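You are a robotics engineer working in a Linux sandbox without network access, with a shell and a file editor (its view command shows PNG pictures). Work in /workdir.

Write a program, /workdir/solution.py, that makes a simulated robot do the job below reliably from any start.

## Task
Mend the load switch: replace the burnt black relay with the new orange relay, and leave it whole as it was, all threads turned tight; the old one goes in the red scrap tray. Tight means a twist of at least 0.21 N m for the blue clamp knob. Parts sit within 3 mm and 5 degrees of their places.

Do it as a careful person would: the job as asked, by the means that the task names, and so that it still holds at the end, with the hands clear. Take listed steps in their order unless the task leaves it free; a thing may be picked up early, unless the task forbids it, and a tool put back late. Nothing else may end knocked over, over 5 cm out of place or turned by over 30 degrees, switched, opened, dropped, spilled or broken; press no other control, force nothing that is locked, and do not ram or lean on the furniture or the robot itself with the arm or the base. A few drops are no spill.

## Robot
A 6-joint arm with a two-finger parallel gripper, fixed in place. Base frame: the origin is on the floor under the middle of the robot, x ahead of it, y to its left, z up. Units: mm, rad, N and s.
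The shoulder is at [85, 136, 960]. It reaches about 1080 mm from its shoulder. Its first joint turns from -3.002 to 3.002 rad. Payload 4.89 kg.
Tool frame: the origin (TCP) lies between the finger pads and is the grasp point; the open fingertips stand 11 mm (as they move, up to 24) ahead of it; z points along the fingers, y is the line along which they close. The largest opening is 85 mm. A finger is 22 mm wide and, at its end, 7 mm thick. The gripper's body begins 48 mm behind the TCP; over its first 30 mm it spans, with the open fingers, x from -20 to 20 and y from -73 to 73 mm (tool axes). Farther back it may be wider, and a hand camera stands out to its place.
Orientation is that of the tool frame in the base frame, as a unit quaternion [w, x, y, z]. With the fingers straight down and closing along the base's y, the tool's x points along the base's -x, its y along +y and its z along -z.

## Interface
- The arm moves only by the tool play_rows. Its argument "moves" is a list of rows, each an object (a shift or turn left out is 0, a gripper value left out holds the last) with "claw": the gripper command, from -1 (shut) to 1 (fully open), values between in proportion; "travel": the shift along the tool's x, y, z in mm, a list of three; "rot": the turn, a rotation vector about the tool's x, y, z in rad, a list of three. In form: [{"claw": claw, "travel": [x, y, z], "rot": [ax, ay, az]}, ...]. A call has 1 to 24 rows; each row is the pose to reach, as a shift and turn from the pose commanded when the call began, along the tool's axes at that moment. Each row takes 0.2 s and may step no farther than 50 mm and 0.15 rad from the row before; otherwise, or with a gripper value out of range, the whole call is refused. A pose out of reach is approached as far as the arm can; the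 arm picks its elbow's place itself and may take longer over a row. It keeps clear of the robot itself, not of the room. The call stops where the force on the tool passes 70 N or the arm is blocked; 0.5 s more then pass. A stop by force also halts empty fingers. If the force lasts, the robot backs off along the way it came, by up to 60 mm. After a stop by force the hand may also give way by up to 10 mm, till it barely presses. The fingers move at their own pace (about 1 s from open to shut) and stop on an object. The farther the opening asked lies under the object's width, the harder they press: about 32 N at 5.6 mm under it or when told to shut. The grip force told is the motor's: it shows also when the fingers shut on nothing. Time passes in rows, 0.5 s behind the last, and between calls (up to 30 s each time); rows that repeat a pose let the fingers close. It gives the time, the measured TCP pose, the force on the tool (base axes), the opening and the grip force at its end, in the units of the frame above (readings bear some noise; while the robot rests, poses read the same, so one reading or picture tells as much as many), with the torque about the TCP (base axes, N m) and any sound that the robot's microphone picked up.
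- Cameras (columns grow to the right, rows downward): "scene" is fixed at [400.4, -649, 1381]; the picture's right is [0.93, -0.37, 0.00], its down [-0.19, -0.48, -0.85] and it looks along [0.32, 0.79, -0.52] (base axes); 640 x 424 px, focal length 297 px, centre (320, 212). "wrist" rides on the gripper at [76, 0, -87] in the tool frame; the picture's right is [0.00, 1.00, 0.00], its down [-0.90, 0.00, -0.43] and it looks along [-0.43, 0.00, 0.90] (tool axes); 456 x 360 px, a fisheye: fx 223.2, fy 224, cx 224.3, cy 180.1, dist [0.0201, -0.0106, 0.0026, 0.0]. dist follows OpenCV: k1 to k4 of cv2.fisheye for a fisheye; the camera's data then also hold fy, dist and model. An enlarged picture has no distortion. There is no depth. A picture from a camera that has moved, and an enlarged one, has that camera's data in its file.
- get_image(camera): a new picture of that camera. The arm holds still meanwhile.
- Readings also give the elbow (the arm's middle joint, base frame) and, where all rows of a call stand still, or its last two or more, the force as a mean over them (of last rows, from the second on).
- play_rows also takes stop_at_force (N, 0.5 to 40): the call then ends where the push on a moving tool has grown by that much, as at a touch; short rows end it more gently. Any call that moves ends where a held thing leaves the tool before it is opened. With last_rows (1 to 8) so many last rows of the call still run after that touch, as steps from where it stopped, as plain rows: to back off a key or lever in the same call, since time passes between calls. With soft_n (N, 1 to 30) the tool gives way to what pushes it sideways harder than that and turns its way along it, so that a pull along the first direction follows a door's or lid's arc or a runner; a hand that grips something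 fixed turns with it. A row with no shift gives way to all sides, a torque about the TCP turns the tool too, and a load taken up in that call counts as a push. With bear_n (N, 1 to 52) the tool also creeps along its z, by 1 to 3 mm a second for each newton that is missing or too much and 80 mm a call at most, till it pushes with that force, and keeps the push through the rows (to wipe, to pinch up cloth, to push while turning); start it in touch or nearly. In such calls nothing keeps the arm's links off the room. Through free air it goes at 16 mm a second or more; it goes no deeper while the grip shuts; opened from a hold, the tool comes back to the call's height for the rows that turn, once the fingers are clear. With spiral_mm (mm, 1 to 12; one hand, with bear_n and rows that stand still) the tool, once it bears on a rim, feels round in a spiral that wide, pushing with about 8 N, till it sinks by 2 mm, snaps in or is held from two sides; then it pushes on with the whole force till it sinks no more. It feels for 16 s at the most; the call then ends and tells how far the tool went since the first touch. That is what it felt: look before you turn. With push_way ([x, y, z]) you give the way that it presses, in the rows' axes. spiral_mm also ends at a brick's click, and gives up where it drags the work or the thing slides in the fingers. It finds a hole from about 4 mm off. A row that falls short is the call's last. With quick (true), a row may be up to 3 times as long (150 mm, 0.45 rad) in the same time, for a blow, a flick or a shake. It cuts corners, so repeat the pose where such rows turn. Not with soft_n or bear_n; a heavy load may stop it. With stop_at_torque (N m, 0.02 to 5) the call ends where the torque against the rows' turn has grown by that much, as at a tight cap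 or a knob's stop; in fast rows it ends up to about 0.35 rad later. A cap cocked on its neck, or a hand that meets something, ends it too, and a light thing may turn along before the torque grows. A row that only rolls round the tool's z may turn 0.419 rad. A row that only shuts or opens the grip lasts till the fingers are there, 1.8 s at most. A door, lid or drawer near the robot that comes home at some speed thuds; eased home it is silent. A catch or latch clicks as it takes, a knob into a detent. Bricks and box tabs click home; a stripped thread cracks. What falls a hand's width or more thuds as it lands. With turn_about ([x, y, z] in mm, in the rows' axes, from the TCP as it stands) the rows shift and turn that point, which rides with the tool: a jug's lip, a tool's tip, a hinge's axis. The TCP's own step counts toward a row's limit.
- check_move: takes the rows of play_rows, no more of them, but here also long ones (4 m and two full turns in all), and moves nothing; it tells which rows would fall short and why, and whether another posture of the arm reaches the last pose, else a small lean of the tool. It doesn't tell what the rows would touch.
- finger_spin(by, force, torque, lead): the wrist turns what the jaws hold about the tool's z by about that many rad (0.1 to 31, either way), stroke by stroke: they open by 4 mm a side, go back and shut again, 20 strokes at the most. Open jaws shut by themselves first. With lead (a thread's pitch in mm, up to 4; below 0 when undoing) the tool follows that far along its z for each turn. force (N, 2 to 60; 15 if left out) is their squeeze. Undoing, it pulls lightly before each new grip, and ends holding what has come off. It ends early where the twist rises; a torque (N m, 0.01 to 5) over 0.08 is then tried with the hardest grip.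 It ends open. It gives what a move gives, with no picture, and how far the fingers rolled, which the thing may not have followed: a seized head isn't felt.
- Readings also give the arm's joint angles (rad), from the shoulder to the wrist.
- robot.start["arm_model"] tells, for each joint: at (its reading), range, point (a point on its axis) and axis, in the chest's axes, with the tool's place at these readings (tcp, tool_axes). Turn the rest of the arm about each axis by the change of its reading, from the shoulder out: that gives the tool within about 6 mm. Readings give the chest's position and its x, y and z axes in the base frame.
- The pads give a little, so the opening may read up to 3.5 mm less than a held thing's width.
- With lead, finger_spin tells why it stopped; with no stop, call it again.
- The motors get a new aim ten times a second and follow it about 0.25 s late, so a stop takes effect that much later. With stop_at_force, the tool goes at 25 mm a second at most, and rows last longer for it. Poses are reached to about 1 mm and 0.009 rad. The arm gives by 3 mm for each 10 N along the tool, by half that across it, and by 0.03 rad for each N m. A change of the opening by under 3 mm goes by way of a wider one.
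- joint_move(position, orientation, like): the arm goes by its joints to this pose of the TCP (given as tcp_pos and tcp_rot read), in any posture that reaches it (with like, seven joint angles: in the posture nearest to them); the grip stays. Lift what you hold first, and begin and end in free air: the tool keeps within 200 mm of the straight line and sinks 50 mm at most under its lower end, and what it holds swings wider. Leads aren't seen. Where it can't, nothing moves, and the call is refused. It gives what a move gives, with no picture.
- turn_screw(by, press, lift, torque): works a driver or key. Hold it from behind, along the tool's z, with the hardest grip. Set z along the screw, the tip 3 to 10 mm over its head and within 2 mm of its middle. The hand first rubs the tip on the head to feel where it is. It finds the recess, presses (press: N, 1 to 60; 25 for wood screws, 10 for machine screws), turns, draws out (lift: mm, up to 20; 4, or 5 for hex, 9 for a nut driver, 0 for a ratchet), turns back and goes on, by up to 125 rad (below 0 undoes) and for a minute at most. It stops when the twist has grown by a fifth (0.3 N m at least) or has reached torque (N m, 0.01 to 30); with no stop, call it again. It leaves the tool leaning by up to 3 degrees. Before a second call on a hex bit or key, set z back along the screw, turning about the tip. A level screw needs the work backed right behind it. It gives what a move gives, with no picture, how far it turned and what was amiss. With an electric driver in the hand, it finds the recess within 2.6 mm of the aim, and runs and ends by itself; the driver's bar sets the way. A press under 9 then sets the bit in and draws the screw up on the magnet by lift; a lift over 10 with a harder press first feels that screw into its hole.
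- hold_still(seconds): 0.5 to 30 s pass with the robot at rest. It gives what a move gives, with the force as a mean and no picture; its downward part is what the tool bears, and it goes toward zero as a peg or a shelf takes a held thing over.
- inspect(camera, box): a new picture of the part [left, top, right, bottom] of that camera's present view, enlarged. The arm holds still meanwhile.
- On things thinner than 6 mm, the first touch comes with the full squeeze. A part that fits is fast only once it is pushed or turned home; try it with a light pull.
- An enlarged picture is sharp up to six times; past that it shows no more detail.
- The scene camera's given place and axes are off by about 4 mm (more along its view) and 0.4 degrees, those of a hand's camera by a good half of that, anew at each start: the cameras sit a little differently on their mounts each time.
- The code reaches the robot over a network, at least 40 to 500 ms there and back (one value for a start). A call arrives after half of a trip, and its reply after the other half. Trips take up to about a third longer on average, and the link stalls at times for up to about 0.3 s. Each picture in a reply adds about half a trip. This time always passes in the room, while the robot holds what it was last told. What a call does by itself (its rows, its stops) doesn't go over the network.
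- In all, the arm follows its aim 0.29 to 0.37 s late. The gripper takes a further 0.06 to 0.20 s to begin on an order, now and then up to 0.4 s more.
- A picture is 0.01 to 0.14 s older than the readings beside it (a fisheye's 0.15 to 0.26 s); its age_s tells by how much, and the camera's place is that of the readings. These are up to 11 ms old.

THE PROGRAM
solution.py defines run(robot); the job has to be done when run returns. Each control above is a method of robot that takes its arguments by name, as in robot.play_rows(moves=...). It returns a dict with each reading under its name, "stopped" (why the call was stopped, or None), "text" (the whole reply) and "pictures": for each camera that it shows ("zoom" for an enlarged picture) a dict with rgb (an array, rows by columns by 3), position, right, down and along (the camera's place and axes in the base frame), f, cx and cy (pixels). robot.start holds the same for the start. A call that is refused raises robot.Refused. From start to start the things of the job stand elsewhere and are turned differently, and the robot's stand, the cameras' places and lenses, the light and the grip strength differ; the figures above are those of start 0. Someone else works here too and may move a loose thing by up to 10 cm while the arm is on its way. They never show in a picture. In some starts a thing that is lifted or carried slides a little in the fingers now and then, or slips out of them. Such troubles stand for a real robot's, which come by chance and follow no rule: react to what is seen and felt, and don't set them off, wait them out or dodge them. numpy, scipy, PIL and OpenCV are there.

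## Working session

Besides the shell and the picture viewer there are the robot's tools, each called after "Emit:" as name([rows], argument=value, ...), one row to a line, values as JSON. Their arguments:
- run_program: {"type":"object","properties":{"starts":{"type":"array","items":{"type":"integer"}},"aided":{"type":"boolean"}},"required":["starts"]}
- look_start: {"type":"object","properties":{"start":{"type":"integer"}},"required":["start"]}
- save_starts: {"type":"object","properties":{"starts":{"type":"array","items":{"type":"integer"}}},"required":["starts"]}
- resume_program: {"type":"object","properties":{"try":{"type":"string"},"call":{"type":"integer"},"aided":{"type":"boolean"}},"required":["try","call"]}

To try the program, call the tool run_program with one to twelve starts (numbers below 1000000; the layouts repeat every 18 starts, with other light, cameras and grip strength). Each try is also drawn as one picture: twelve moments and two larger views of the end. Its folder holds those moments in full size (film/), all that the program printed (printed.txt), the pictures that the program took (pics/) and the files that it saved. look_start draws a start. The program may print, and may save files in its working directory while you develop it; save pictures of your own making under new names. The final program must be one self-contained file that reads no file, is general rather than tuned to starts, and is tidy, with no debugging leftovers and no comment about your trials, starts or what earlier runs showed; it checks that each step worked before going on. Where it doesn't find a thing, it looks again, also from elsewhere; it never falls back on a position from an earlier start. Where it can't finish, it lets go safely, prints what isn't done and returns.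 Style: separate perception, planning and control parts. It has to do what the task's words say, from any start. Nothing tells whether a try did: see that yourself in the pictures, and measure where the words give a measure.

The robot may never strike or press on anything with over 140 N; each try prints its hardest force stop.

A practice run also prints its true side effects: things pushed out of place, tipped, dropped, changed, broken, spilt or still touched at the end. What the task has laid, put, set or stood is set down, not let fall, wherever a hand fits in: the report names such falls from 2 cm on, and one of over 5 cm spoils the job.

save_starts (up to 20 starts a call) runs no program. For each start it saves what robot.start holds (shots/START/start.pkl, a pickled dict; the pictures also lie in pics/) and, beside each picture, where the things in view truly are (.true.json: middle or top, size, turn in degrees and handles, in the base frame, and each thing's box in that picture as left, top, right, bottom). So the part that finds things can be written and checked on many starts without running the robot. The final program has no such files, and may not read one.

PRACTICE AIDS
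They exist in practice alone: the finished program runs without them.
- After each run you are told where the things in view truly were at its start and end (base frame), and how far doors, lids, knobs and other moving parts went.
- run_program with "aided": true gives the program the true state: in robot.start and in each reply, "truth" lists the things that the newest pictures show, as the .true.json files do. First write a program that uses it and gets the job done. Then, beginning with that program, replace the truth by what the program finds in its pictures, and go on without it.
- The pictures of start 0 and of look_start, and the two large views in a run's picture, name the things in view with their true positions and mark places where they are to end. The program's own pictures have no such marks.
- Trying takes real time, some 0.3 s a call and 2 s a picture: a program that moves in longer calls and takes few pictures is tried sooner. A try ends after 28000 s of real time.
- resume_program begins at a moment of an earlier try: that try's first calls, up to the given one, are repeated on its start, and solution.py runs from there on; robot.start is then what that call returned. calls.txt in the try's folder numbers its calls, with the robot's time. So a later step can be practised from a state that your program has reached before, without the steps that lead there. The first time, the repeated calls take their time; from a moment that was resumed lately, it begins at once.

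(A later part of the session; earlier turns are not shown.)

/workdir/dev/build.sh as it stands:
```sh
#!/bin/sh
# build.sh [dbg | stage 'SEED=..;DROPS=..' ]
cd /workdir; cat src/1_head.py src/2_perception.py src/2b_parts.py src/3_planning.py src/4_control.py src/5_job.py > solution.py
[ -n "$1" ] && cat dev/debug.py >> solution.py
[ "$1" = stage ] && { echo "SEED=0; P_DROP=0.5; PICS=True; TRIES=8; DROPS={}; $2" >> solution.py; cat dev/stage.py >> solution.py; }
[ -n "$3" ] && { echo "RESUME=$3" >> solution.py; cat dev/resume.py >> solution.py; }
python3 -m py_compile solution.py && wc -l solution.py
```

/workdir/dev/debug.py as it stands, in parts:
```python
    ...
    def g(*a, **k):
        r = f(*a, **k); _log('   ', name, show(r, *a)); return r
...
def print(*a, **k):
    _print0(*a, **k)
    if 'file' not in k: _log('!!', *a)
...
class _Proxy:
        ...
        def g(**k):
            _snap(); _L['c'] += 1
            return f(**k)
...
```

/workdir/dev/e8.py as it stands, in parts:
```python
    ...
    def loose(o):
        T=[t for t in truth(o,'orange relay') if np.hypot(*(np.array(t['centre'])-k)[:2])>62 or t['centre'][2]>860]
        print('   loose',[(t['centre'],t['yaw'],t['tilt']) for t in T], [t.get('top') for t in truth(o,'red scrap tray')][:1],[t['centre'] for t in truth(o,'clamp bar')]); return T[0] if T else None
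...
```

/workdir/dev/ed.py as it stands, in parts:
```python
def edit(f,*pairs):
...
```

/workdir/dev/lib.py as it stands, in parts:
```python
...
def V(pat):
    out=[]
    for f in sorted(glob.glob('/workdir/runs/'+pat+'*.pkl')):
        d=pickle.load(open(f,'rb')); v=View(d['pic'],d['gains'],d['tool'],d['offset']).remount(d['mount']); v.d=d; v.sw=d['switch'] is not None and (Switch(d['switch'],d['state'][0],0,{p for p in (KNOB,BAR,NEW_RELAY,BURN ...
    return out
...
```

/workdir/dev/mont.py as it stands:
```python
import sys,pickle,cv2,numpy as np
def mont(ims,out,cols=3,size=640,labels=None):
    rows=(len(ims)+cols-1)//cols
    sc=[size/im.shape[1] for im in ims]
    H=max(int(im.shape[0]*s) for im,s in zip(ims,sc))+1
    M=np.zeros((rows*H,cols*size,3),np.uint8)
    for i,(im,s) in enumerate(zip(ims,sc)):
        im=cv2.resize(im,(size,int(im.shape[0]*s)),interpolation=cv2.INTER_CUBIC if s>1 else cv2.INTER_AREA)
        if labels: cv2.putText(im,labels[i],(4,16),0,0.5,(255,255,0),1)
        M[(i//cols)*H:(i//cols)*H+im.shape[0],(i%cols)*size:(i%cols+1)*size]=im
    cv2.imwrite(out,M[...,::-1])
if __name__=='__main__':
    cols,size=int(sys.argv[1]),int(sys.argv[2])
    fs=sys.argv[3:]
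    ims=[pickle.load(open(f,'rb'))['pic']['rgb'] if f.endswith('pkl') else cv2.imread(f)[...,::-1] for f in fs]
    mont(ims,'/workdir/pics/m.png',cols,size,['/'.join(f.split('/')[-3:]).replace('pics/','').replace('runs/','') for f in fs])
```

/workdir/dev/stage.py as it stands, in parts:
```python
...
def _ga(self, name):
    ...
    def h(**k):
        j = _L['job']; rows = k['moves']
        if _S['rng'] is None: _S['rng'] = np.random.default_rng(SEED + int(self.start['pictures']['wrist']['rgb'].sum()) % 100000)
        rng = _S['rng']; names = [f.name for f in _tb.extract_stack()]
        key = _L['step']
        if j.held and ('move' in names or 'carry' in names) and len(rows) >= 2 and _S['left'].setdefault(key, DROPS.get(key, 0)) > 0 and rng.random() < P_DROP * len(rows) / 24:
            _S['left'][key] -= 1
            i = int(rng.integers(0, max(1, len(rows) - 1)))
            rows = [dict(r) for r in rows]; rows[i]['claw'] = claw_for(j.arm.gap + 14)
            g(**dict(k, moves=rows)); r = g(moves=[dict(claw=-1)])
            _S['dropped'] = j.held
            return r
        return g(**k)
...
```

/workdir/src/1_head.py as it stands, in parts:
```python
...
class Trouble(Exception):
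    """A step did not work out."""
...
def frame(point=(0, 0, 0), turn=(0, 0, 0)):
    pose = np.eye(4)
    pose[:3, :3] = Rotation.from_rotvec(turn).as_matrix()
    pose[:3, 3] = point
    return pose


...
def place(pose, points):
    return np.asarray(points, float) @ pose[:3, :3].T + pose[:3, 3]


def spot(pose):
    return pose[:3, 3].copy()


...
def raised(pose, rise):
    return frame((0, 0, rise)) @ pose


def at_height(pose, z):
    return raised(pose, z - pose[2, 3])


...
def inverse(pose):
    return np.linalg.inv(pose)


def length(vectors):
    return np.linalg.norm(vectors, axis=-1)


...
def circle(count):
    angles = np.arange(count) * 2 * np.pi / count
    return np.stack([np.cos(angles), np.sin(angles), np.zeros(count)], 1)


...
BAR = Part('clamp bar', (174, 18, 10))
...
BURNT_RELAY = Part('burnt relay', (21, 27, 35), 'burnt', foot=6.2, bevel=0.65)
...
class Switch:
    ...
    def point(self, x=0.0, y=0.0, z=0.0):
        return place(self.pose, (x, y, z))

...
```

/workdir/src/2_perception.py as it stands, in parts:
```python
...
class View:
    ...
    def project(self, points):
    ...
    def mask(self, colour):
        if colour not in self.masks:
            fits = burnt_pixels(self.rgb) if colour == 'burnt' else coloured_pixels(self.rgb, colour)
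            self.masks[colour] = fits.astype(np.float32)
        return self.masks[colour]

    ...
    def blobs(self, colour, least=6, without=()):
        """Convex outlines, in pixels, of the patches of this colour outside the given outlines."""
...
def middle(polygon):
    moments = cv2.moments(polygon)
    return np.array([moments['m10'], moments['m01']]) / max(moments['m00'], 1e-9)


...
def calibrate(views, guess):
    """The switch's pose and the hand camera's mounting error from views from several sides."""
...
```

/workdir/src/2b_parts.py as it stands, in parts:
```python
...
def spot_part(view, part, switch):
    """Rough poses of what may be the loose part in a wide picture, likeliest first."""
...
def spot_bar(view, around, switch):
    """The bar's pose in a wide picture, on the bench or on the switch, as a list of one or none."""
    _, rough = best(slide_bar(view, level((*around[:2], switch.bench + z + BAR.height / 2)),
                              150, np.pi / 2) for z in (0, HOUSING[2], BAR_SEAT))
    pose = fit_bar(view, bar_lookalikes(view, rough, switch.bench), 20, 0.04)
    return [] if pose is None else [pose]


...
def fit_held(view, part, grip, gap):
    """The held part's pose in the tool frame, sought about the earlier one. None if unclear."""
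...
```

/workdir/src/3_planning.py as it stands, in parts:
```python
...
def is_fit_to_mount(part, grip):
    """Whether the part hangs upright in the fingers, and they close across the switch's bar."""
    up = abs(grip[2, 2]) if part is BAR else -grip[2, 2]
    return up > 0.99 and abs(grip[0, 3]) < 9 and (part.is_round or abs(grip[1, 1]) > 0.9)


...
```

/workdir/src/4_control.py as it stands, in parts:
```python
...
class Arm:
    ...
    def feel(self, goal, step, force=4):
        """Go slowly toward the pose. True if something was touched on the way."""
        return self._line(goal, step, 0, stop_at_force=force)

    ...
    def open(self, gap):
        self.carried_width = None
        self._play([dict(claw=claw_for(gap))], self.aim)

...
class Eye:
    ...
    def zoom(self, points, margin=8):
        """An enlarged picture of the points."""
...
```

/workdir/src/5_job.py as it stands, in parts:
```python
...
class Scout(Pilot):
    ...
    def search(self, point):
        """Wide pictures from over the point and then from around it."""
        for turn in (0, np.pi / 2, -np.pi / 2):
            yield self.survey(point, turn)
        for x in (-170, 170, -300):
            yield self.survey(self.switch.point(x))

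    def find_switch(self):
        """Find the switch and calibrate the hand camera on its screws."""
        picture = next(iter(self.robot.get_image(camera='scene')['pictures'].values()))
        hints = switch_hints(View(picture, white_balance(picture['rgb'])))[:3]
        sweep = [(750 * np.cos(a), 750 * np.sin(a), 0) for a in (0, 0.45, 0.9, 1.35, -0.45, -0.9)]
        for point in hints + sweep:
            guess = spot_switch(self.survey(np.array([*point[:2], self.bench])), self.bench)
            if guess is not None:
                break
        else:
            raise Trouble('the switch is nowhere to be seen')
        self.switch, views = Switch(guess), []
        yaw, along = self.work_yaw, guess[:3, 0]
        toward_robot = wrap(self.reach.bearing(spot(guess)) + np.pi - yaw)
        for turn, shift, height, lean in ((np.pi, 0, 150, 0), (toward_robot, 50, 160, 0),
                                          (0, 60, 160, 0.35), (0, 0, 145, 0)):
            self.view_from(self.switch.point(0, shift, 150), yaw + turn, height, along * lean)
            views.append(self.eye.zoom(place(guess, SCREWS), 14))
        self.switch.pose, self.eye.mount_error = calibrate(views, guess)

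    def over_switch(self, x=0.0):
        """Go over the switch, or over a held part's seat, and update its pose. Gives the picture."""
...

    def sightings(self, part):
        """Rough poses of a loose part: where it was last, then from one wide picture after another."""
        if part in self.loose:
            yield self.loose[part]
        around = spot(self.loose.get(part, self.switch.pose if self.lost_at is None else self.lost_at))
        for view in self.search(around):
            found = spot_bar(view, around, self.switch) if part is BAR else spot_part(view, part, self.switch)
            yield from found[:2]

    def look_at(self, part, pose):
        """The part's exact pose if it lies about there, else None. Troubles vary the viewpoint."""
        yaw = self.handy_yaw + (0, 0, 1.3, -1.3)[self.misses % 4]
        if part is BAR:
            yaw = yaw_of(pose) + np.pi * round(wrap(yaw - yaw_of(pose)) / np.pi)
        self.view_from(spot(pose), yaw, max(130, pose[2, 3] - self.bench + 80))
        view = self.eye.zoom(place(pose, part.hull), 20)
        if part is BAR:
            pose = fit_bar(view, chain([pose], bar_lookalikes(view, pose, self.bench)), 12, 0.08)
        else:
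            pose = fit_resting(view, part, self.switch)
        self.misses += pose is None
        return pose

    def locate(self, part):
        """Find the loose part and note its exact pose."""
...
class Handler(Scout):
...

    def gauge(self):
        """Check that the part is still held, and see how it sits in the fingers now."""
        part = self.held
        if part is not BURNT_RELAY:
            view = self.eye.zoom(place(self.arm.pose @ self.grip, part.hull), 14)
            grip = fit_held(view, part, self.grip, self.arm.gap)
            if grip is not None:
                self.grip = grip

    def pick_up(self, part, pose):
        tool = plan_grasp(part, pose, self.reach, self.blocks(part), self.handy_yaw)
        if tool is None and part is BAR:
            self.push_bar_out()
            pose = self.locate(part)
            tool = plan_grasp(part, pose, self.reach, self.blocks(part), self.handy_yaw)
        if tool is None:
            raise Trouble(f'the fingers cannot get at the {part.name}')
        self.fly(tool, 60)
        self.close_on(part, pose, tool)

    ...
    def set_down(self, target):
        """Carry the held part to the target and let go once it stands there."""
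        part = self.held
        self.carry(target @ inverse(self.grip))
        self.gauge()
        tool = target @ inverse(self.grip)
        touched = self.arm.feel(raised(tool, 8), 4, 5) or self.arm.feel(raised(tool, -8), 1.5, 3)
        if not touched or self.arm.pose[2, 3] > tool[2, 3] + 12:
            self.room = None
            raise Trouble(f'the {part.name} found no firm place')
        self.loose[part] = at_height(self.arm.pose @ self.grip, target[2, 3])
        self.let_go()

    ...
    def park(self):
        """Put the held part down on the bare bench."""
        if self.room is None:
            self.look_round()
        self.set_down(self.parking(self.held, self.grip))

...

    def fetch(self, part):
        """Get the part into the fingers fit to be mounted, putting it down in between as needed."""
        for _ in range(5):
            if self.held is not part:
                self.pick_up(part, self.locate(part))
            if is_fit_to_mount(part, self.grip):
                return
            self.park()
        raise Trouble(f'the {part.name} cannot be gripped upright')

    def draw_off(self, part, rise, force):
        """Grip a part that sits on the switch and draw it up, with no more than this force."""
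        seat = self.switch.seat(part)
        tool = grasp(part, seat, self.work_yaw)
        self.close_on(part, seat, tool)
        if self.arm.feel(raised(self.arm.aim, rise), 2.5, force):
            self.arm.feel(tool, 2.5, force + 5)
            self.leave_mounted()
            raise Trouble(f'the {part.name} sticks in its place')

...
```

```bash
cd /workdir; n=$(grep -n 'DROP new' runs/026_start109/log.txt | sed -n 2p | cut -d: -f1); tail -n +$n runs/026_start109/log.txt | grep  'close_on>shut\|gauge\|fit_held\|set_down\|carry\|!!\|let_go' | head -24 | cut -c1-210; echo; n=$(grep -n 'DROP burnt' runs/026_start114/log.txt | sed -n 2p | cut -d: -f1); tail -n +$n runs/026_start114/log.txt | grep -v '^  c' | head -40 | cut -c1-150
```

```text
!! DROP new relay [([1.0, -71.0, 10.0], 88.0, 90)]
  c247  542.4 close_on>shut n2 [ -1.9 -82.7  27.1] y-141 e [ 0.1 -0.  -0.2] F [ 0.3 -0.3 -0.3] M0.00 g 26.6   
  c248  550.3 set_down>carry n24 [-128.1  -95.4   58.8] y-70 e [ 2.1  0.7 -0.1] F [0.  0.3 0.1] M-0.01 g 26.6   
  c250  553.9 set_down>carry n5 [-152.2  -95.5   51.5] y-45 e [ 0.7 -0.7  1.2] F [0.5 0.6 0.2] M0.00 g 26.5   
v061_gauge [('orange ', [474.0, 544.0, 817.0], -43.0, 0)]
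    fit_held ('[ 0.1  0.  21.4] y180.0 t124.8', '->', 'None', 'world', False)
  c252  555.5 set_down>feel n4 [-151.8  -95.3   51.5] y-45 e [12.3 -0.9 -6.5] F [-1.4  1.2  1.6] M0.00 g 26.5  stopped in row 3: TOUCH 
!! mount new relay: the new relay found no firm place
!! DROP new relay [([-138.0, -79.0, 162.0], -79.0, 55)]
  c264  579.0 set_down>carry n24 [ -0.1 -23.7 141.3] y-128 e [  76.9 -111.     5.5] F [ 0.1  0.1 -1.2] M-0.02 g 26.5  stopped in row 7: TOUCH 
v066_gauge [('orange ', [446.0, 560.0, 897.0], -44.0, 17)]
    fit_held ('[ 0.1  0.  21.4] y180.0 t124.8', '->', 'None', 'world', False)
  c269  591.8 set_down>feel n24 [-178.9 -102.7   56. ] y-45 e [11.1 -1.3 -9.3] F [-0.3 -0.1  1. ] M0.00 g 26.5  stopped in row 22: TOUCH 
!! mount new relay: the new relay found no firm place
  c274  604.6 set_down>carry n24 [  0.6 -26.7 138.9] y-127 e [  78.6 -108.6    8.6] F [-0.1  0.  -1.2] M-0.04 g 26.5  stopped in row 8: TOUCH 
v068_gauge [('orange ', [443.0, 563.0, 896.0], -45.0, 29)]
    fit_held ('[ 0.1  0.  21.4] y180.0 t124.8', '->', 'None', 'world', False)
  c279  617.3 set_down>feel n24 [-177.2 -104.1   57. ] y-45 e [12.9  0.1 -8.5] F [0.3 0.7 2.4] M-0.02 g 26.5  stopped in row 22: TOUCH 
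!! mount new relay: the new relay found no firm place
  c284  630.1 set_down>carry n24 [ -1.2 -26.4 135.4] y-127 e [  75.3 -106.7   10.1] F [ 0.   0.2 -1. ] M-0.01 g 26.5  stopped in row 8: TOUCH 
v070_gauge [('orange ', [443.0, 563.0, 898.0], -45.0, 31)]
    fit_held ('[ 0.1  0.  21.4] y180.0 t124.8', '->', 'None', 'world', False)
  c289  642.9 set_down>feel n24 [-177.4 -103.4   57.4] y-46 e [13.1 -0.6 -8.8] F [0.2 0.2 0.9] M0.03 g 26.5  stopped in row 22: TOUCH 
!! mount new relay: the new relay found no firm place

!! DROP burnt relay [([114.0, -41.0, 17.0], 3.0, 0)]
v027_staged []
v028_staged []
v029_find_tray []
v030_survey []
v031_look_at [('spare r', [716.0, 691.0, 807.0], -44.0, 0), ('spare r', [752.0, 722.0, 807.0], -40.0, 0), ('black m', [714.0, 693.0, 804.0], -45.0, 0)
    fit_resting None
v032_look_at [('spare r', [681.0, 660.0, 807.0], -48.0, 0)]
    fit_resting None
v033_survey []
v034_look_at []
    fit_resting None
v035_look_at [('tester ', [817.0, 596.0, 834.0], None, None), ('coin ce', [827.0, 573.0, 811.0], -45.0, 0)]
    fit_resting None
v036_survey []
v037_survey []
v038_look_at []
    fit_resting None
v039_look_at []
    fit_resting None
v040_survey []
v041_look_at []
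    fit_resting None
v042_look_at [('spare r', [681.0, 660.0, 807.0], -48.0, 0)]
    fit_resting None
v043_survey []
v044_look_at []
    fit_resting None
v045_look_at [('spare r', [716.0, 691.0, 807.0], -44.0, 0), ('spare r', [681.0, 660.0, 807.0], -48.0, 0), ('black m', [714.0, 693.0, 804.0], -45.0, 0)
    fit_resting None
!! scrap burnt relay: the burnt relay is nowhere to be seen
v046_find_tray []
v047_survey []
v048_look_at [('spare r', [681.0, 660.0, 807.0], -48.0, 0)]
    fit_resting None
v049_look_at [('coin ce', [894.0, 470.0, 802.0], 75.0, 0)]
    fit_resting None
v050_survey []
v051_look_at []
    fit_resting None
```

```bash
cd /workdir; cat > /tmp/t.py <<'E'
exec(open('/workdir/dev/lib.py').read())
ims=[];lab=[]
for v in V('026_start114/v030')+V('026_start114/v033')+V('026_start114/v027'):
    im=v.rgb.clip(0,255).astype(np.uint8); m=v.mask('burnt')>0
    i2=im.copy(); i2[m]=(255,0,255)
    ims+=[im,i2]; lab+=[v.name,'']
    c=v.sw.point(114,-41,17); px=v.project(c); print(v.name,px, [ (middle(b).round(),cv2.contourArea(b)) for b in v.blobs('burnt',25) if length(middle(b)-px)<40])
    print([(place(inverse(v.sw.pose),spot(p)).round()) for p in spot_part(v,BURNT_RELAY,v.sw)])
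    x,y=px.astype(int); print(v.rgb[y-3:y+4,x-3:x+4].reshape(-1,3).mean(0))
mont(ims[0::2]+ims[1::2],'pics/m.png',3,500,lab[0::2]+lab[1::2])
E
python3 /tmp/t.py
```

```text
026_start114/v030_survey [299.81  82.09] [(array([294.,  84.]), 145.0)]
[array([-45., 488.,  18.]), array([-66., 122.,  11.])]
[82.07 76.81 76.01]
026_start114/v033_survey [275.12 204.02] [(array([273., 200.]), 154.0)]
[array([  7., 318.,  14.]), array([ 84., 219.,  12.])]
[53.4  47.94 46.88]
026_start114/v027_staged [218.57 218.34] [(array([221., 229.]), 30213.0)]
[array([114., -42.,  19.])]
[66.81 60.49 56.33]
```

View /workdir/pics/m.png

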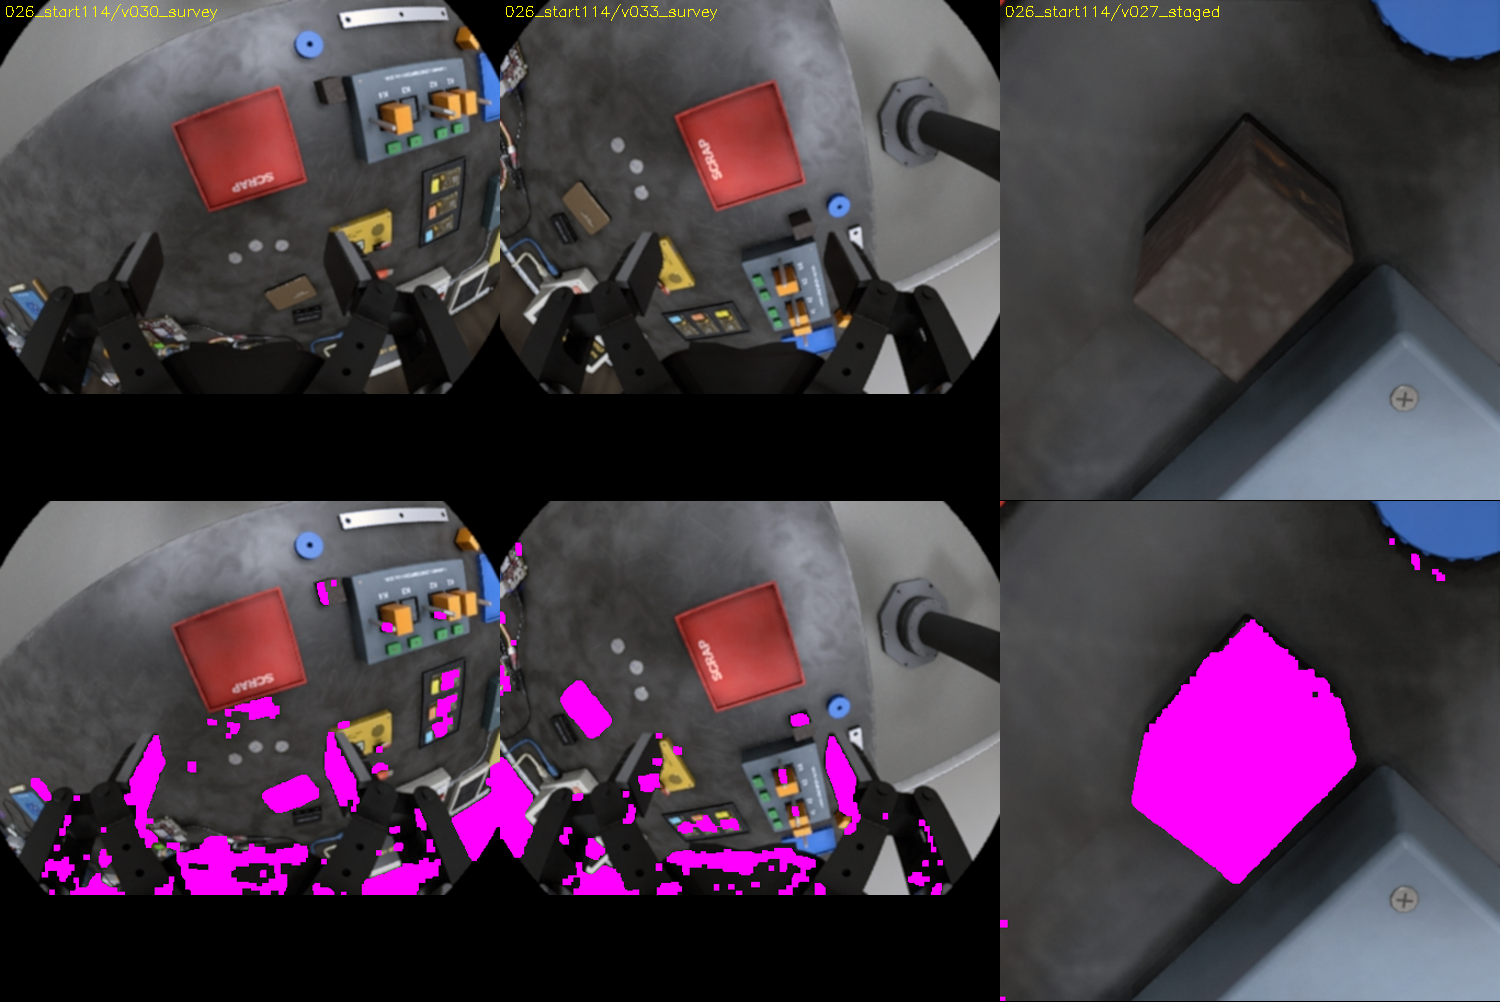

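```bash
cd /workdir; cat > /tmp/e.py <<'E'
exec(open('/workdir/dev/ed.py').read())
edit('5_job.py',
('    def sightings','    def look_at'),'''    def sightings(self, part):
        """Rough poses of a loose part: where it was last, then from one picture after another."""
        if part in self.loose:
            yield self.loose[part]
        around = spot(self.loose.get(part, self.lost_at))
        for view in self.search(around):
            if part is BURNT_RELAY:
                below = at_height(self.arm.pose @ frame((30, 0, 0)), self.bench)
                view = self.eye.zoom(place(below, circle(8) * 110))
            if part is BAR:
                yield from spot_bar(view, around, self.switch)
            else:
                yield from spot_part(view, part, self.switch)[:2]

''',
"        self.switch.pose, self.eye.mount_error = calibrate(views, guess)\n","        self.switch.pose, self.eye.mount_error = calibrate(views, guess)\n        self.lost_at = self.switch.pose\n",
('    def gauge','    def pick_up'),'''    def gauge(self):
        """See how the held part sits in the fingers now. True if it could be made out."""
        view = self.eye.zoom(place(self.arm.pose @ self.grip, self.held.hull), 14)
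        grip = fit_held(view, self.held, self.grip, self.arm.gap)
        if grip is not None:
            self.grip = grip
        return grip is not None

''',
('        self.gauge()\n        tool = target @','        self.loose[part] = at_height'),'''        doubt = 12 if part is not BURNT_RELAY and self.gauge() else 35
        tool = target @ inverse(self.grip)
        touched = self.arm.feel(raised(tool, 8), 4, 5) or self.arm.feel(raised(tool, -10), 1.5, 3)
        if not touched or self.arm.pose[2, 3] > tool[2, 3] + doubt:
            self.room = None
            raise Trouble(f'the {part.name} found no firm place')
''',
('    def fetch','    def draw_off'),'''    def fetch(self, part):
        """Take a fresh grip on the part, fit for mounting; put it down in between as needed."""
        for _ in range(5):
            if self.held:
                self.park()
            self.pick_up(part, self.locate(part))
            if is_fit_to_mount(part, self.grip):
                return
        raise Trouble(f'the {part.name} cannot be gripped upright')

''')
s=open('/workdir/dev/stage.py').read()
s=s.replace("g(**dict(k, moves=rows)); r = g(moves=[dict(claw=-1)])","g(**dict(k, moves=rows[:i + 4])); g(moves=[dict(travel=(-j.arm.aim[2, :3] * -t).tolist()) for t in (25, 45)]); r = g(moves=[dict(claw=-1)])")
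open('/workdir/dev/stage.py','w').write(s)
E
python3 /tmp/e.py; grep -n 'rows\[:i' dev/stage.py; dev/build.sh stage "DROPS=dict(scrap_burnt_relay=2, mount_new_relay=2, mount_knob=3); P_DROP=0.7; TRIES=9; PICS=False; UNTIL='withdraw'; SEED=1"
```

```text
18:            g(**dict(k, moves=rows[:i + 4])); g(moves=[dict(travel=(-j.arm.aim[2, :3] * -t).tolist()) for t in (25, 45)]); r = g(moves=[dict(claw=-1)])
1955 solution.py
```

Emit:
run_program(starts=[114,128,109,119], aided=true)

```text
start 114: the program ran to its end; ended at 529 s after 261 calls; force stops 0; side effects: none; picture: runs/027_start114/film.png
truly, at the start (base frame, mm): clamp bar middle [633.0, 520.0, 874.0], turned -45.0 degrees; orange relay middle [593.0, 559.0, 852.0], turned -45.0 degrees; orange relay middle [617.0, 536.0, 852.0], turned -45.0 degrees; orange relay middle [485.0, 555.0, 817.0], turned 93.0 degrees; orange relay middle [672.0, 480.0, 852.0], turned -45.0 degrees; blue clamp knob middle [633.0, 520.0, 887.0], turned -45.0 degrees; burnt black relay middle [649.0, 503.0, 852.0], turned -45.0 degrees; red scrap tray top [795.0, 357.0, 804.0], turned -45.0 degrees
truly, at the end (base frame, mm): clamp bar middle [632.0, 519.0, 874.0], turned -45.0 degrees; orange relay middle [593.0, 559.0, 851.0], turned -45.0 degrees; orange relay middle [617.0, 536.0, 852.0], turned -45.0 degrees; orange relay middle [649.0, 504.0, 852.0], turned 135.0 degrees; orange relay middle [672.0, 480.0, 852.0], turned -45.0 degrees; blue clamp knob middle [633.0, 520.0, 887.0], turned 3.0 degrees; burnt black relay middle [796.0, 357.0, 817.0], turned 45.0 degrees; red scrap tray top [796.0, 357.0, 804.0], turned -45.0 degrees; load switch middle [633.0, 520.0, 845.0], turned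 -45.0 degrees; spare radio module with the yellow sticker middle [681.0, 660.0, 807.0], turned -48.0 degrees; tester contact arm middle [817.0, 596.0, 834.0], turned to -40.0 degrees (shut -40.0, open 0.0); spare radio module with the orange sticker middle [716.0, 691.0, 807.0], turned -44.0 degrees; black module tray middle [714.0, 693.0, 804.0], turned -45.0 degrees; coin cell tester middle [827.0, 573.0, 811.0], turned -45.0 degrees; blue spares tray middle [477.0, 675.0, 805.0], turned -45.0 degrees; red scrap tray middle [796.0, 357.0, 805.0], turned -45.0 degrees
truly, parts that move: tester contact arm turns from -40 (shut) to 0 (open) degrees: -40 at the start, -40 to -40 on the way, -40 at the end; top drawer unit drawer slides from 0 (shut) to 455 (open) mm: 0 at the start, 0 to 0 on the way, 0 at the end
scrap burnt relay: the part slipped out of the fingers
DROP burnt relay [([25.0, -39.0, 51.0], 2.0, 0)]
scrap burnt relay: the part slipped out of the fingers
DROP burnt relay [([124.0, -42.0, 13.0], 65.0, 90)]
The knob is tight with 0.38 N m.

END t 529.0 calls 261 pics 40

start 128: the program ran to its end; ended at 753 s after 351 calls; force stops 0; side effects: none; picture: runs/027_start128/film.png
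truly, at the start (base frame, mm): clamp bar middle [668.0, 485.0, 874.0], turned -45.0 degrees; orange relay middle [628.0, 524.0, 852.0], turned -45.0 degrees; orange relay middle [652.0, 501.0, 852.0], turned -45.0 degrees; orange relay middle [458.0, 575.0, 817.0], turned 54.0 degrees; orange relay middle [708.0, 445.0, 852.0], turned -45.0 degrees; blue clamp knob middle [668.0, 485.0, 887.0], turned -45.0 degrees; burnt black relay middle [684.0, 468.0, 852.0], turned -45.0 degrees; red scrap tray top [831.0, 322.0, 804.0], turned -45.0 degrees; red scrap tray middle [831.0, 322.0, 805.0], turned -45.0 degrees
truly, at the end (base frame, mm): clamp bar middle [668.0, 485.0, 874.0], turned -46.0 degrees; orange relay middle [628.0, 524.0, 851.0], turned -45.0 degrees; orange relay middle [652.0, 501.0, 852.0], turned -45.0 degrees; orange relay middle [684.0, 468.0, 852.0], turned -45.0 degrees; orange relay middle [707.0, 445.0, 852.0], turned -45.0 degrees; blue clamp knob middle [668.0, 484.0, 887.0], turned -8.0 degrees; burnt black relay middle [830.0, 322.0, 821.0], turned -45.0 degrees; red scrap tray top [831.0, 322.0, 804.0], turned -45.0 degrees; load switch middle [668.0, 484.0, 845.0], turned -45.0 degrees; spare radio module with the yellow sticker middle [716.0, 625.0, 807.0], turned -48.0 degrees; tester contact arm middle [852.0, 561.0, 834.0], turned to -40.0 degrees (shut -40.0, open 0.0); spare radio module with the orange sticker middle [751.0, 656.0, 807.0], turned -44.0 degrees; black module tray middle [749.0, 658.0, 804.0], turned -45.0 degrees; coin cell tester middle [862.0, 538.0, 811.0], turned -45.0 degrees; blue spares tray middle [512.0, 640.0, 805.0], turned -45.0 degrees; red scrap tray middle [831.0, 322.0, 805.0], turned -45.0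 degrees
truly, parts that move: jig clamp turns from 0 (shut) to 105 (open) degrees: 105 at the start, 105 to 105 on the way, 105 at the end; START key slides from 0 (shut) to 2 (open) mm: -0 at the start, -0 to -0 on the way, -0 at the end; tester contact arm turns from -40 (shut) to 0 (open) degrees: -40 at the start, -40 to -40 on the way, -40 at the end
mount new relay: the part slipped out of the fingers
DROP new relay [([26.0, -18.0, 52.0], 180.0, 66)]
mount new relay: the new relay is no longer where it was
mount new relay: the fingers did not get the new relay
mount new relay: the part slipped out of the fingers
DROP new relay [([-135.0, -79.0, 9.0], 28.0, 90)]
The knob is tight with 0.45 N m.

END t 752.7 calls 351 pics 55

start 109: the program ran to its end; ended at 724 s after 358 calls; force stops 0; side effects: ls scrap was pushed out of place; picture: runs/027_start109/film.png
truly, at the start (base frame, mm): clamp bar middle [633.0, 520.0, 874.0], turned -45.0 degrees; orange relay middle [593.0, 560.0, 852.0], turned -45.0 degrees; orange relay middle [616.0, 536.0, 852.0], turned -45.0 degrees; orange relay middle [378.0, 621.0, 817.0], turned -122.0 degrees; orange relay middle [672.0, 480.0, 852.0], turned -45.0 degrees; blue clamp knob middle [633.0, 520.0, 887.0], turned -45.0 degrees; burnt black relay middle [649.0, 504.0, 852.0], turned -45.0 degrees; red scrap tray top [795.0, 357.0, 804.0], turned -45.0 degrees
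truly, at the end (base frame, mm): clamp bar middle [631.0, 519.0, 874.0], turned -48.0 degrees; orange relay middle [593.0, 560.0, 851.0], turned -47.0 degrees; orange relay middle [616.0, 536.0, 852.0], turned -47.0 degrees; orange relay middle [647.0, 502.0, 852.0], turned -47.0 degrees; orange relay middle [669.0, 478.0, 852.0], turned -47.0 degrees; blue clamp knob middle [631.0, 519.0, 887.0], turned 34.0 degrees; burnt black relay middle [806.0, 351.0, 810.0], turned -132.0 degrees; red scrap tray top [875.0, 399.0, 806.0], turned 45.0 degrees; load switch middle [631.0, 519.0, 845.0], turned -47.0 degrees; spare radio module with the yellow sticker middle [681.0, 660.0, 807.0], turned -48.0 degrees; tester contact arm middle [817.0, 597.0, 834.0], turned to -40.0 degrees (shut -40.0, open 0.0); spare radio module with the orange sticker middle [716.0, 691.0, 807.0], turned -44.0 degrees; black module tray middle [714.0, 693.0, 804.0], turned -45.0 degrees; coin cell tester middle [827.0, 573.0, 811.0], turned -45.0 degrees; blue spares tray middle [477.0, 675.0, 805.0], turned -45.0 degrees; spare radio module with the blue sticker middle [751.0, 722.0, 807.0], turned -40.0 degrees
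truly, parts that move: tester contact arm turns from -40 (shut) to 0 (open) degrees: -40 at the start, -40 to -40 on the way, -40 at the end; jig clamp turns from 0 (shut) to 105 (open) degrees: 105 at the start, 105 to 105 on the way, 105 at the end; START key slides from 0 (shut) to 2 (open) mm: -0 at the start, -0 to -0 on the way, -0 at the end; jig turn catch turns from 0 (shut) to 90 (open) degrees: 90 at the start, 90 to 90 on the way, 90 at the end
scrap burnt relay: the part slipped out of the fingers
DROP burnt relay [([125.0, 40.0, 10.0], 100.0, 90)]
scrap burnt relay: the part slipped out of the fingers
DROP burnt relay [([157.0, 24.0, 10.0], 169.0, 90)]
scrap burnt relay: the fingers met something beside the burnt relay
scrap burnt relay: the burnt relay is no longer where it was
mount new relay: the part slipped out of the fingers
DROP new relay [([-191.0, -94.0, 17.0], -61.0, 0)]
mount knob: the part slipped out of the fingers
DROP knob [([29.0, -54.0, 42.0], 90.0, 0)]
The knob is tight with 0.39 N m.

END t 724.2 calls 358 pics 73

start 119: the program ran to its end; ended at 748 s after 391 calls; force stops 0; side effects: none; picture: runs/027_start119/film.png
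truly, at the start (base frame, mm): clamp bar middle [562.0, 590.0, 874.0], turned -45.0 degrees; orange relay middle [523.0, 630.0, 852.0], turned -45.0 degrees; orange relay middle [546.0, 607.0, 852.0], turned -45.0 degrees; orange relay middle [440.0, 646.0, 817.0], turned 26.0 degrees; orange relay middle [602.0, 551.0, 852.0], turned -45.0 degrees; blue clamp knob middle [562.0, 590.0, 887.0], turned -45.0 degrees; burnt black relay middle [578.0, 574.0, 852.0], turned -45.0 degrees; red scrap tray top [725.0, 428.0, 804.0], turned -45.0 degrees
truly, at the end (base frame, mm): clamp bar middle [561.0, 590.0, 874.0], turned -45.0 degrees; orange relay middle [523.0, 630.0, 851.0], turned -45.0 degrees; orange relay middle [546.0, 606.0, 852.0], turned -45.0 degrees; orange relay middle [578.0, 574.0, 852.0], turned 135.0 degrees; orange relay middle [602.0, 550.0, 852.0], turned -45.0 degrees; blue clamp knob middle [562.0, 590.0, 887.0], turned -147.0 degrees; burnt black relay middle [725.0, 429.0, 821.0], turned 45.0 degrees; red scrap tray top [725.0, 428.0, 804.0], turned -45.0 degrees; load switch middle [562.0, 590.0, 845.0], turned -45.0 degrees; spare radio module with the yellow sticker middle [610.0, 730.0, 807.0], turned -48.0 degrees; tester contact arm middle [746.0, 667.0, 834.0], turned to -40.0 degrees (shut -40.0, open 0.0); spare radio module with the orange sticker middle [646.0, 762.0, 807.0], turned -44.0 degrees; black module tray middle [643.0, 764.0, 804.0], turned -45.0 degrees; coin cell tester middle [757.0, 643.0, 811.0], turned -45.0 degrees; blue spares tray middle [407.0, 746.0, 805.0], turned -45.0 degrees; red scrap tray middle [725.0, 428.0, 805.0], turned -45.0 degrees
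truly, parts that move: tester contact arm turns from -40 (shut) to 0 (open) degrees: -40 at the start, -40 to -40 on the way, -40 at the end; jig clamp turns from 0 (shut) to 105 (open) degrees: 105 at the start, 105 to 105 on the way, 105 at the end
scrap burnt relay: the part slipped out of the fingers
DROP burnt relay [([71.0, -42.0, 50.0], -3.0, 0)]
mount bar: the part slipped out of the fingers
mount knob: the part slipped out of the fingers
DROP knob [([84.0, -94.0, 13.0], 38.0, 90)]
mount knob: the part slipped out of the fingers
DROP knob [([-1.0, -45.0, 41.0], 157.0, 180)]
mount knob: the part slipped out of the fingers
DROP knob [([232.0, -105.0, 7.0], 196.0, 180)]
mount knob: the knob is no longer where it was
The knob is tight with 0.42 N m.

END t 747.5 calls 391 pics 65
```

```bash
cd /workdir; n=$(grep -n 'DROP burnt' runs/027_start109/log.txt | sed -n 2p | cut -d: -f1); tail -n +$n runs/027_start109/log.txt | sed '/== mount_new/q' | grep -v 'settle' | cut -c1-190 | head -60; python3 - <<'E'
exec(open('/workdir/dev/lib.py').read())
vs=[v for v in V('027_start109/v0[23]') if 'find_tray' in v.name or 'close_on' in v.name]
for v in vs: print(v.name,[(t['name'][:9],t.get('centre') or t.get('top'),t.get('yaw'),t.get('tilt'),t.get('size')) for t in v.d['truth'] if t['name'][:3] in('red','bur')])
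E
```

```text
!! DROP burnt relay [([157.0, 24.0, 10.0], 169.0, 90)]
  c122  267.1 fly>move n17 [228.7   1.6 138.8] y-45 e [-0.7  0.4  1.2] F [-0.9  0.8 -0.3] M0.03 g 85.1   
v026_find_tray []
  c124  271.5 fly>move n17 [190.4  13.4 198.7] y-151 e [ 0.1 -1.3  1.3] F [ 0.  -0.8  0.3] M-0.01 g 85.1   
v027_survey []
v028_sightings []
  c127  276.9 fly>move n21 [158.   22.5 128.5] y-17 e [0.2 0.4 1.5] F [ 0.2 -0.1  0. ] M-0.01 g 85.1   
v029_look_at [('burnt b', [760.0, 425.0, 810.0], 124.0, 90)]
    fit_resting [765.2 424.6 812.3] y102.1 t90.0
  c129  283.1 fly>move n20 [162.2  27.4 127.5] y-146 e [-0.6 -0.9  1. ] F [-0.4 -0.1  0.4] M0.03 g 60.2   
  c130  284.7 close_on>open n1 [162.2  27.4 127.5] y-146 e [-0.6 -0.9  1. ] F [ 0.6 -0.4  0.4] M-0.02 g 40.3   
  c131  286.5 descend>move n5 [161.5  26.5  67.9] y-146 e [ 0.4 -0.4  0.6] F [-0.2  0.8 -0.9] M0.00 g 40.3   
  c132  287.9 descend>feel n3 [160.5  26.   53.3] y-146 e [1.1 0.5 0.8] F [ 0.2 -0.7  0.6] M0.00 g 40.3   
v030_close_on [('burnt b', [760.0, 425.0, 810.0], 124.0, 90)]
    refit [766.1 424.2 809.4] y-150.5 t90.0
  c135  291.7 close_on>feel n8 [162.3  27.7  41.1] y-146 e [-0.5 -0.1 -9.5] F [-0.2  0.1  0. ] M0.01 g 40.3  stopped in row 7: TOUCH 
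!! scrap burnt relay: the fingers met something beside the burnt relay
  c136  292.9 back_off>open n1 [162.1  27.7  41.3] y-146 e [ 0.   0.1 -0.2] F [0.3 0.3 1. ] M-0.01 g 46.3   
  c137  294.8 back_off>move n5 [163.3  27.7 128.9] y-146 e [-0.2 -1.  -0.3] F [-0.2 -0.3 -0.3] M0.05 g 46.3   
  c138  298.9 fly>move n17 [240.    1.9 141.3] y-45 e [-0.3  0.9 -1.3] F [-0.4  0.8 -0.3] M-0.03 g 85.1   
v031_find_tray []
  c140  303.8 fly>move n19 [162.   27.  129.6] y-166 e [-0.5 -0.7  0.4] F [ 0.9 -0.5 -0.7] M-0.02 g 85.1   
v032_look_at [('burnt b', [761.0, 422.0, 810.0], 127.0, 90)]
    fit_resting None
  c142  305.8 fly>move n5 [161.1  26.3 200.6] y-149 e [ 0.7 -0.1 -0.6] F [-0.7  0.1 -0.2] M0.00 g 85.1   
v033_survey []
v034_sightings []
  c145  309.3 fly>move n11 [164.8  14.2 130. ] y-91 e [ 0.7 -0.4  0. ] F [ 0.2  0.2 -0.4] M-0.01 g 85.1   
v035_look_at [('burnt b', [761.0, 422.0, 810.0], 127.0, 90)]
    fit_resting None
  c147  311.8 fly>move n7 [160.1  28.4 202.5] y-59 e [-1.4 -1.1 -2.5] F [0.5 1.  0.9] M0.03 g 85.1   
v036_survey []
v037_sightings []
  c150  314.4 fly>move n7 [165.2  18.9 128.2] y-91 e [2.4 0.  1.8] F [-0.5 -0.3 -0.2] M0.01 g 85.1   
v038_look_at [('burnt b', [761.0, 422.0, 810.0], 127.0, 90)]
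    fit_resting None
  c152  322.0 fly>move n23 [161.3  28.2 200.2] y121 e [ 0.2  1.2 -0.2] F [ 0.6 -0.4 -0.4] M0.01 g 85.1   
v039_survey []
v040_sightings []
  c155  328.1 fly>move n24 [162.2  20.6 145.8] y-67 e [-0.1 -0.4  0. ] F [-0.4  0.3 -0.1] M0.01 g 85.1   
  c156  330.6 fly>move n9 [162.6  19.1 130.8] y-17 e [ 0.5 -0.8 -0.8] F [ 0.6 -0.1  0.4] M0.02 g 85.1   
v041_look_at [('burnt b', [761.0, 422.0, 810.0], 127.0, 90)]
    fit_resting [764.2 422.5 810. ] y174.0 t90.0
  c158  337.2 fly>move n20 [161.9  25.  128.7] y-143 e [-0.2  0.2 -0.2] F [-0.3 -0.1  0. ] M0.04 g 60.5   
  c159  338.6 close_on>open n1 [161.9  25.  128.7] y-143 e [-0.2  0.2 -0.2] F [ 0.3  0.1 -0.5] M0.02 g 40.5   
  c160  340.4 descend>move n5 [160.9  24.1  69.4] y-143 e [ 0.8  1.  -0.9] F [-0.1 -0.9  0.1] M-0.01 g 40.5   
  c161  342.0 descend>feel n4 [161.9  25.6  52.2] y-143 e [-0.8  0.3 -0.4] F [-0.7 -0.5  0.6] M0.04 g 40.5   
v042_close_on [('burnt b', [761.0, 422.0, 810.0], 127.0, 90)]
    refit None
!! scrap burnt relay: the burnt relay is no longer where it was
  c163  343.4 back_off>open n1 [161.9  25.7  52.2] y-143 e [-0.9  0.2 -0.4] F [ 0.1  0.2 -1.5] M0.02 g 46.3   
  c164  345.0 back_off>move n4 [163.2  25.5 128.7] y-143 e [-0.9 -1.1 -0.2] F [-0.3 -0.2  0.4] M-0.02 g 46.3   
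  c165  349.0 fly>move n16 [242.5   2.3 139.6] y-45 e [1.  0.2 0.4] F [0.4 0.3 0.3] M-0.01 g 85.2   
v043_find_tray []
  c167  351.9 fly>move n9 [163.1  27.  129.9] y-91 e [-0.8 -2.4  0.1] F [-0.2  0.4 -0.3] M-0.03 g 85.2   
v044_look_at [('burnt b', [761.0, 422.0, 810.0], 127.0, 90)]
    fit_resting None
  c169  355.1 fly>move n11 [161.6  22.9 199.9] y-149 e [ 1.9 -0.   0.1] F [ 0.1 -0.6 -0.6] M0.02 g 85.2   
v045_survey []
v046_sightings []
027_start109/v024_close_on [('burnt bla', [749.0, 459.0, 810.0], 55.0, 90, [21.0, 27.0, 35.0]), ('red scrap', [796.0, 357.0, 804.0], -45.0, None, [120.0, 110.0]), ('red scrap', [796.0, 357.0, 805.0], -45.0, 0, [130.0, 120.0, 11.0])]
027_start109/v026_find_tray [('burnt bla', [760.0, 425.0, 810.0], 124.0, 90, [21.0, 27.0, 35.0]), ('red scrap', [805.0, 350.0, 804.0], -47.0, None, [120.0, 110.0]), ('red scrap', [805.0, 350.0, 805.0], -47.0, 0, [130.0, 120.0, 11.0])]
027_start109/v030_close_on [('burnt bla', [760.0, 425.0, 810.0], 124.0, 90, [21.0, 27.0, 35.0]), ('red scrap', [805.0, 350.0, 804.0], -47.0, None, [120.0, 110.0]), ('red scrap', [805.0, 350.0, 805.0], -47.0, 0, [130.0, 120.0, 11.0])]
027_start109/v031_find_tray [('burnt bla', [761.0, 422.0, 810.0], 127.0, 90, [21.0, 27.0, 35.0]), ('red scrap', [805.0, 349.0, 804.0], -48.0, None, [120.0, 110.0]), ('red scrap', [805.0, 349.0, 805.0], -48.0, 0, [130.0, 120.0, 11.0])]
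```

```bash
cd /workdir; python3 - <<'E'
exec(open('/workdir/dev/lib.py').read())
vs=V('027_start109/v029')+V('027_start109/v030')+V('027_start109/v032')+V('027_start109/v035')
ims=[]
for v in vs:
    im=v.rgb.clip(0,255).astype(np.uint8); c,_=cv2.findContours((v.mask('burnt')>0).astype(np.uint8),0,1); cv2.drawContours(im,c,-1,(0,255,0),1); ims.append(im)
mont(ims,'pics/m.png',4,380,[v.name for v in vs])
E
n=$(grep -n 'DROP burnt' runs/027_start109/log.txt | sed -n 1p | cut -d: -f1); tail -n +$n runs/027_start109/log.txt | sed '/== mount_new/q' | grep 'shut\|carry\|set_down\|!!\|let_go\|fit_resting .[0-9]\|refit' | cut -c1-170
```

```text
!! DROP burnt relay [([125.0, 40.0, 10.0], 100.0, 90)]
    fit_resting [743.2 456.6 810.2] y116.1 t90.0
    refit [743.4 456.5 811.2] y15.1 t90.0
  c113  248.9 close_on>shut n2 [122.2  35.3  29. ] y-157 e [-0.8  1.4  0.5] F [-1.1 -0.5  0.2] M-0.01 g 27.5   
  c116  256.7 set_down>carry n19 [189.2  13.9  95.3] y-87 e [-39.8 -13.9 -45.8] F [ 0.1  0.5 -0.2] M0.02 g 0.0   
!! scrap burnt relay: the part slipped out of the fingers
!! DROP burnt relay [([157.0, 24.0, 10.0], 169.0, 90)]
    fit_resting [765.2 424.6 812.3] y102.1 t90.0
    refit [766.1 424.2 809.4] y-150.5 t90.0
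!! scrap burnt relay: the fingers met something beside the burnt relay
    fit_resting [764.2 422.5 810. ] y174.0 t90.0
    refit None
!! scrap burnt relay: the burnt relay is no longer where it was
    fit_resting [764.2 422.3 809.7] y138.8 t90.0
    refit [765.2 423.  809.1] y154.7 t90.0
  c186  385.9 close_on>shut n2 [162.6  24.6  32.6] y-143 e [-0.1  0.1 -1.4] F [-0.1 -0.3  1.2] M0.00 g 37.0   
  c187  391.1 set_down>carry n17 [240.1   4.7  54.4] y-45 e [-1.1  0.3 -0.8] F [-0.5  0.1 -1.5] M-0.02 g 37.0   
  c188  392.5 set_down>feel n3 [240.2   4.8  46. ] y-45 e [-1.   0.2 -0.4] F [ 0.2  0.  -1.7] M0.00 g 37.0   
  c189  395.8 set_down>feel n13 [239.5   5.4  33.2] y-45 e [-1.7 -0.4 -5.6] F [-0.2 -0.3  0.1] M-0.01 g 37.0  stopped in row 13: TOUCH 
  c190  397.1 let_go>open n1 [239.5   5.4  33.2] y-45 e [ 0. -0.  0.] F [0.1 0.6 0.2] M-0.01 g 50.0   
```

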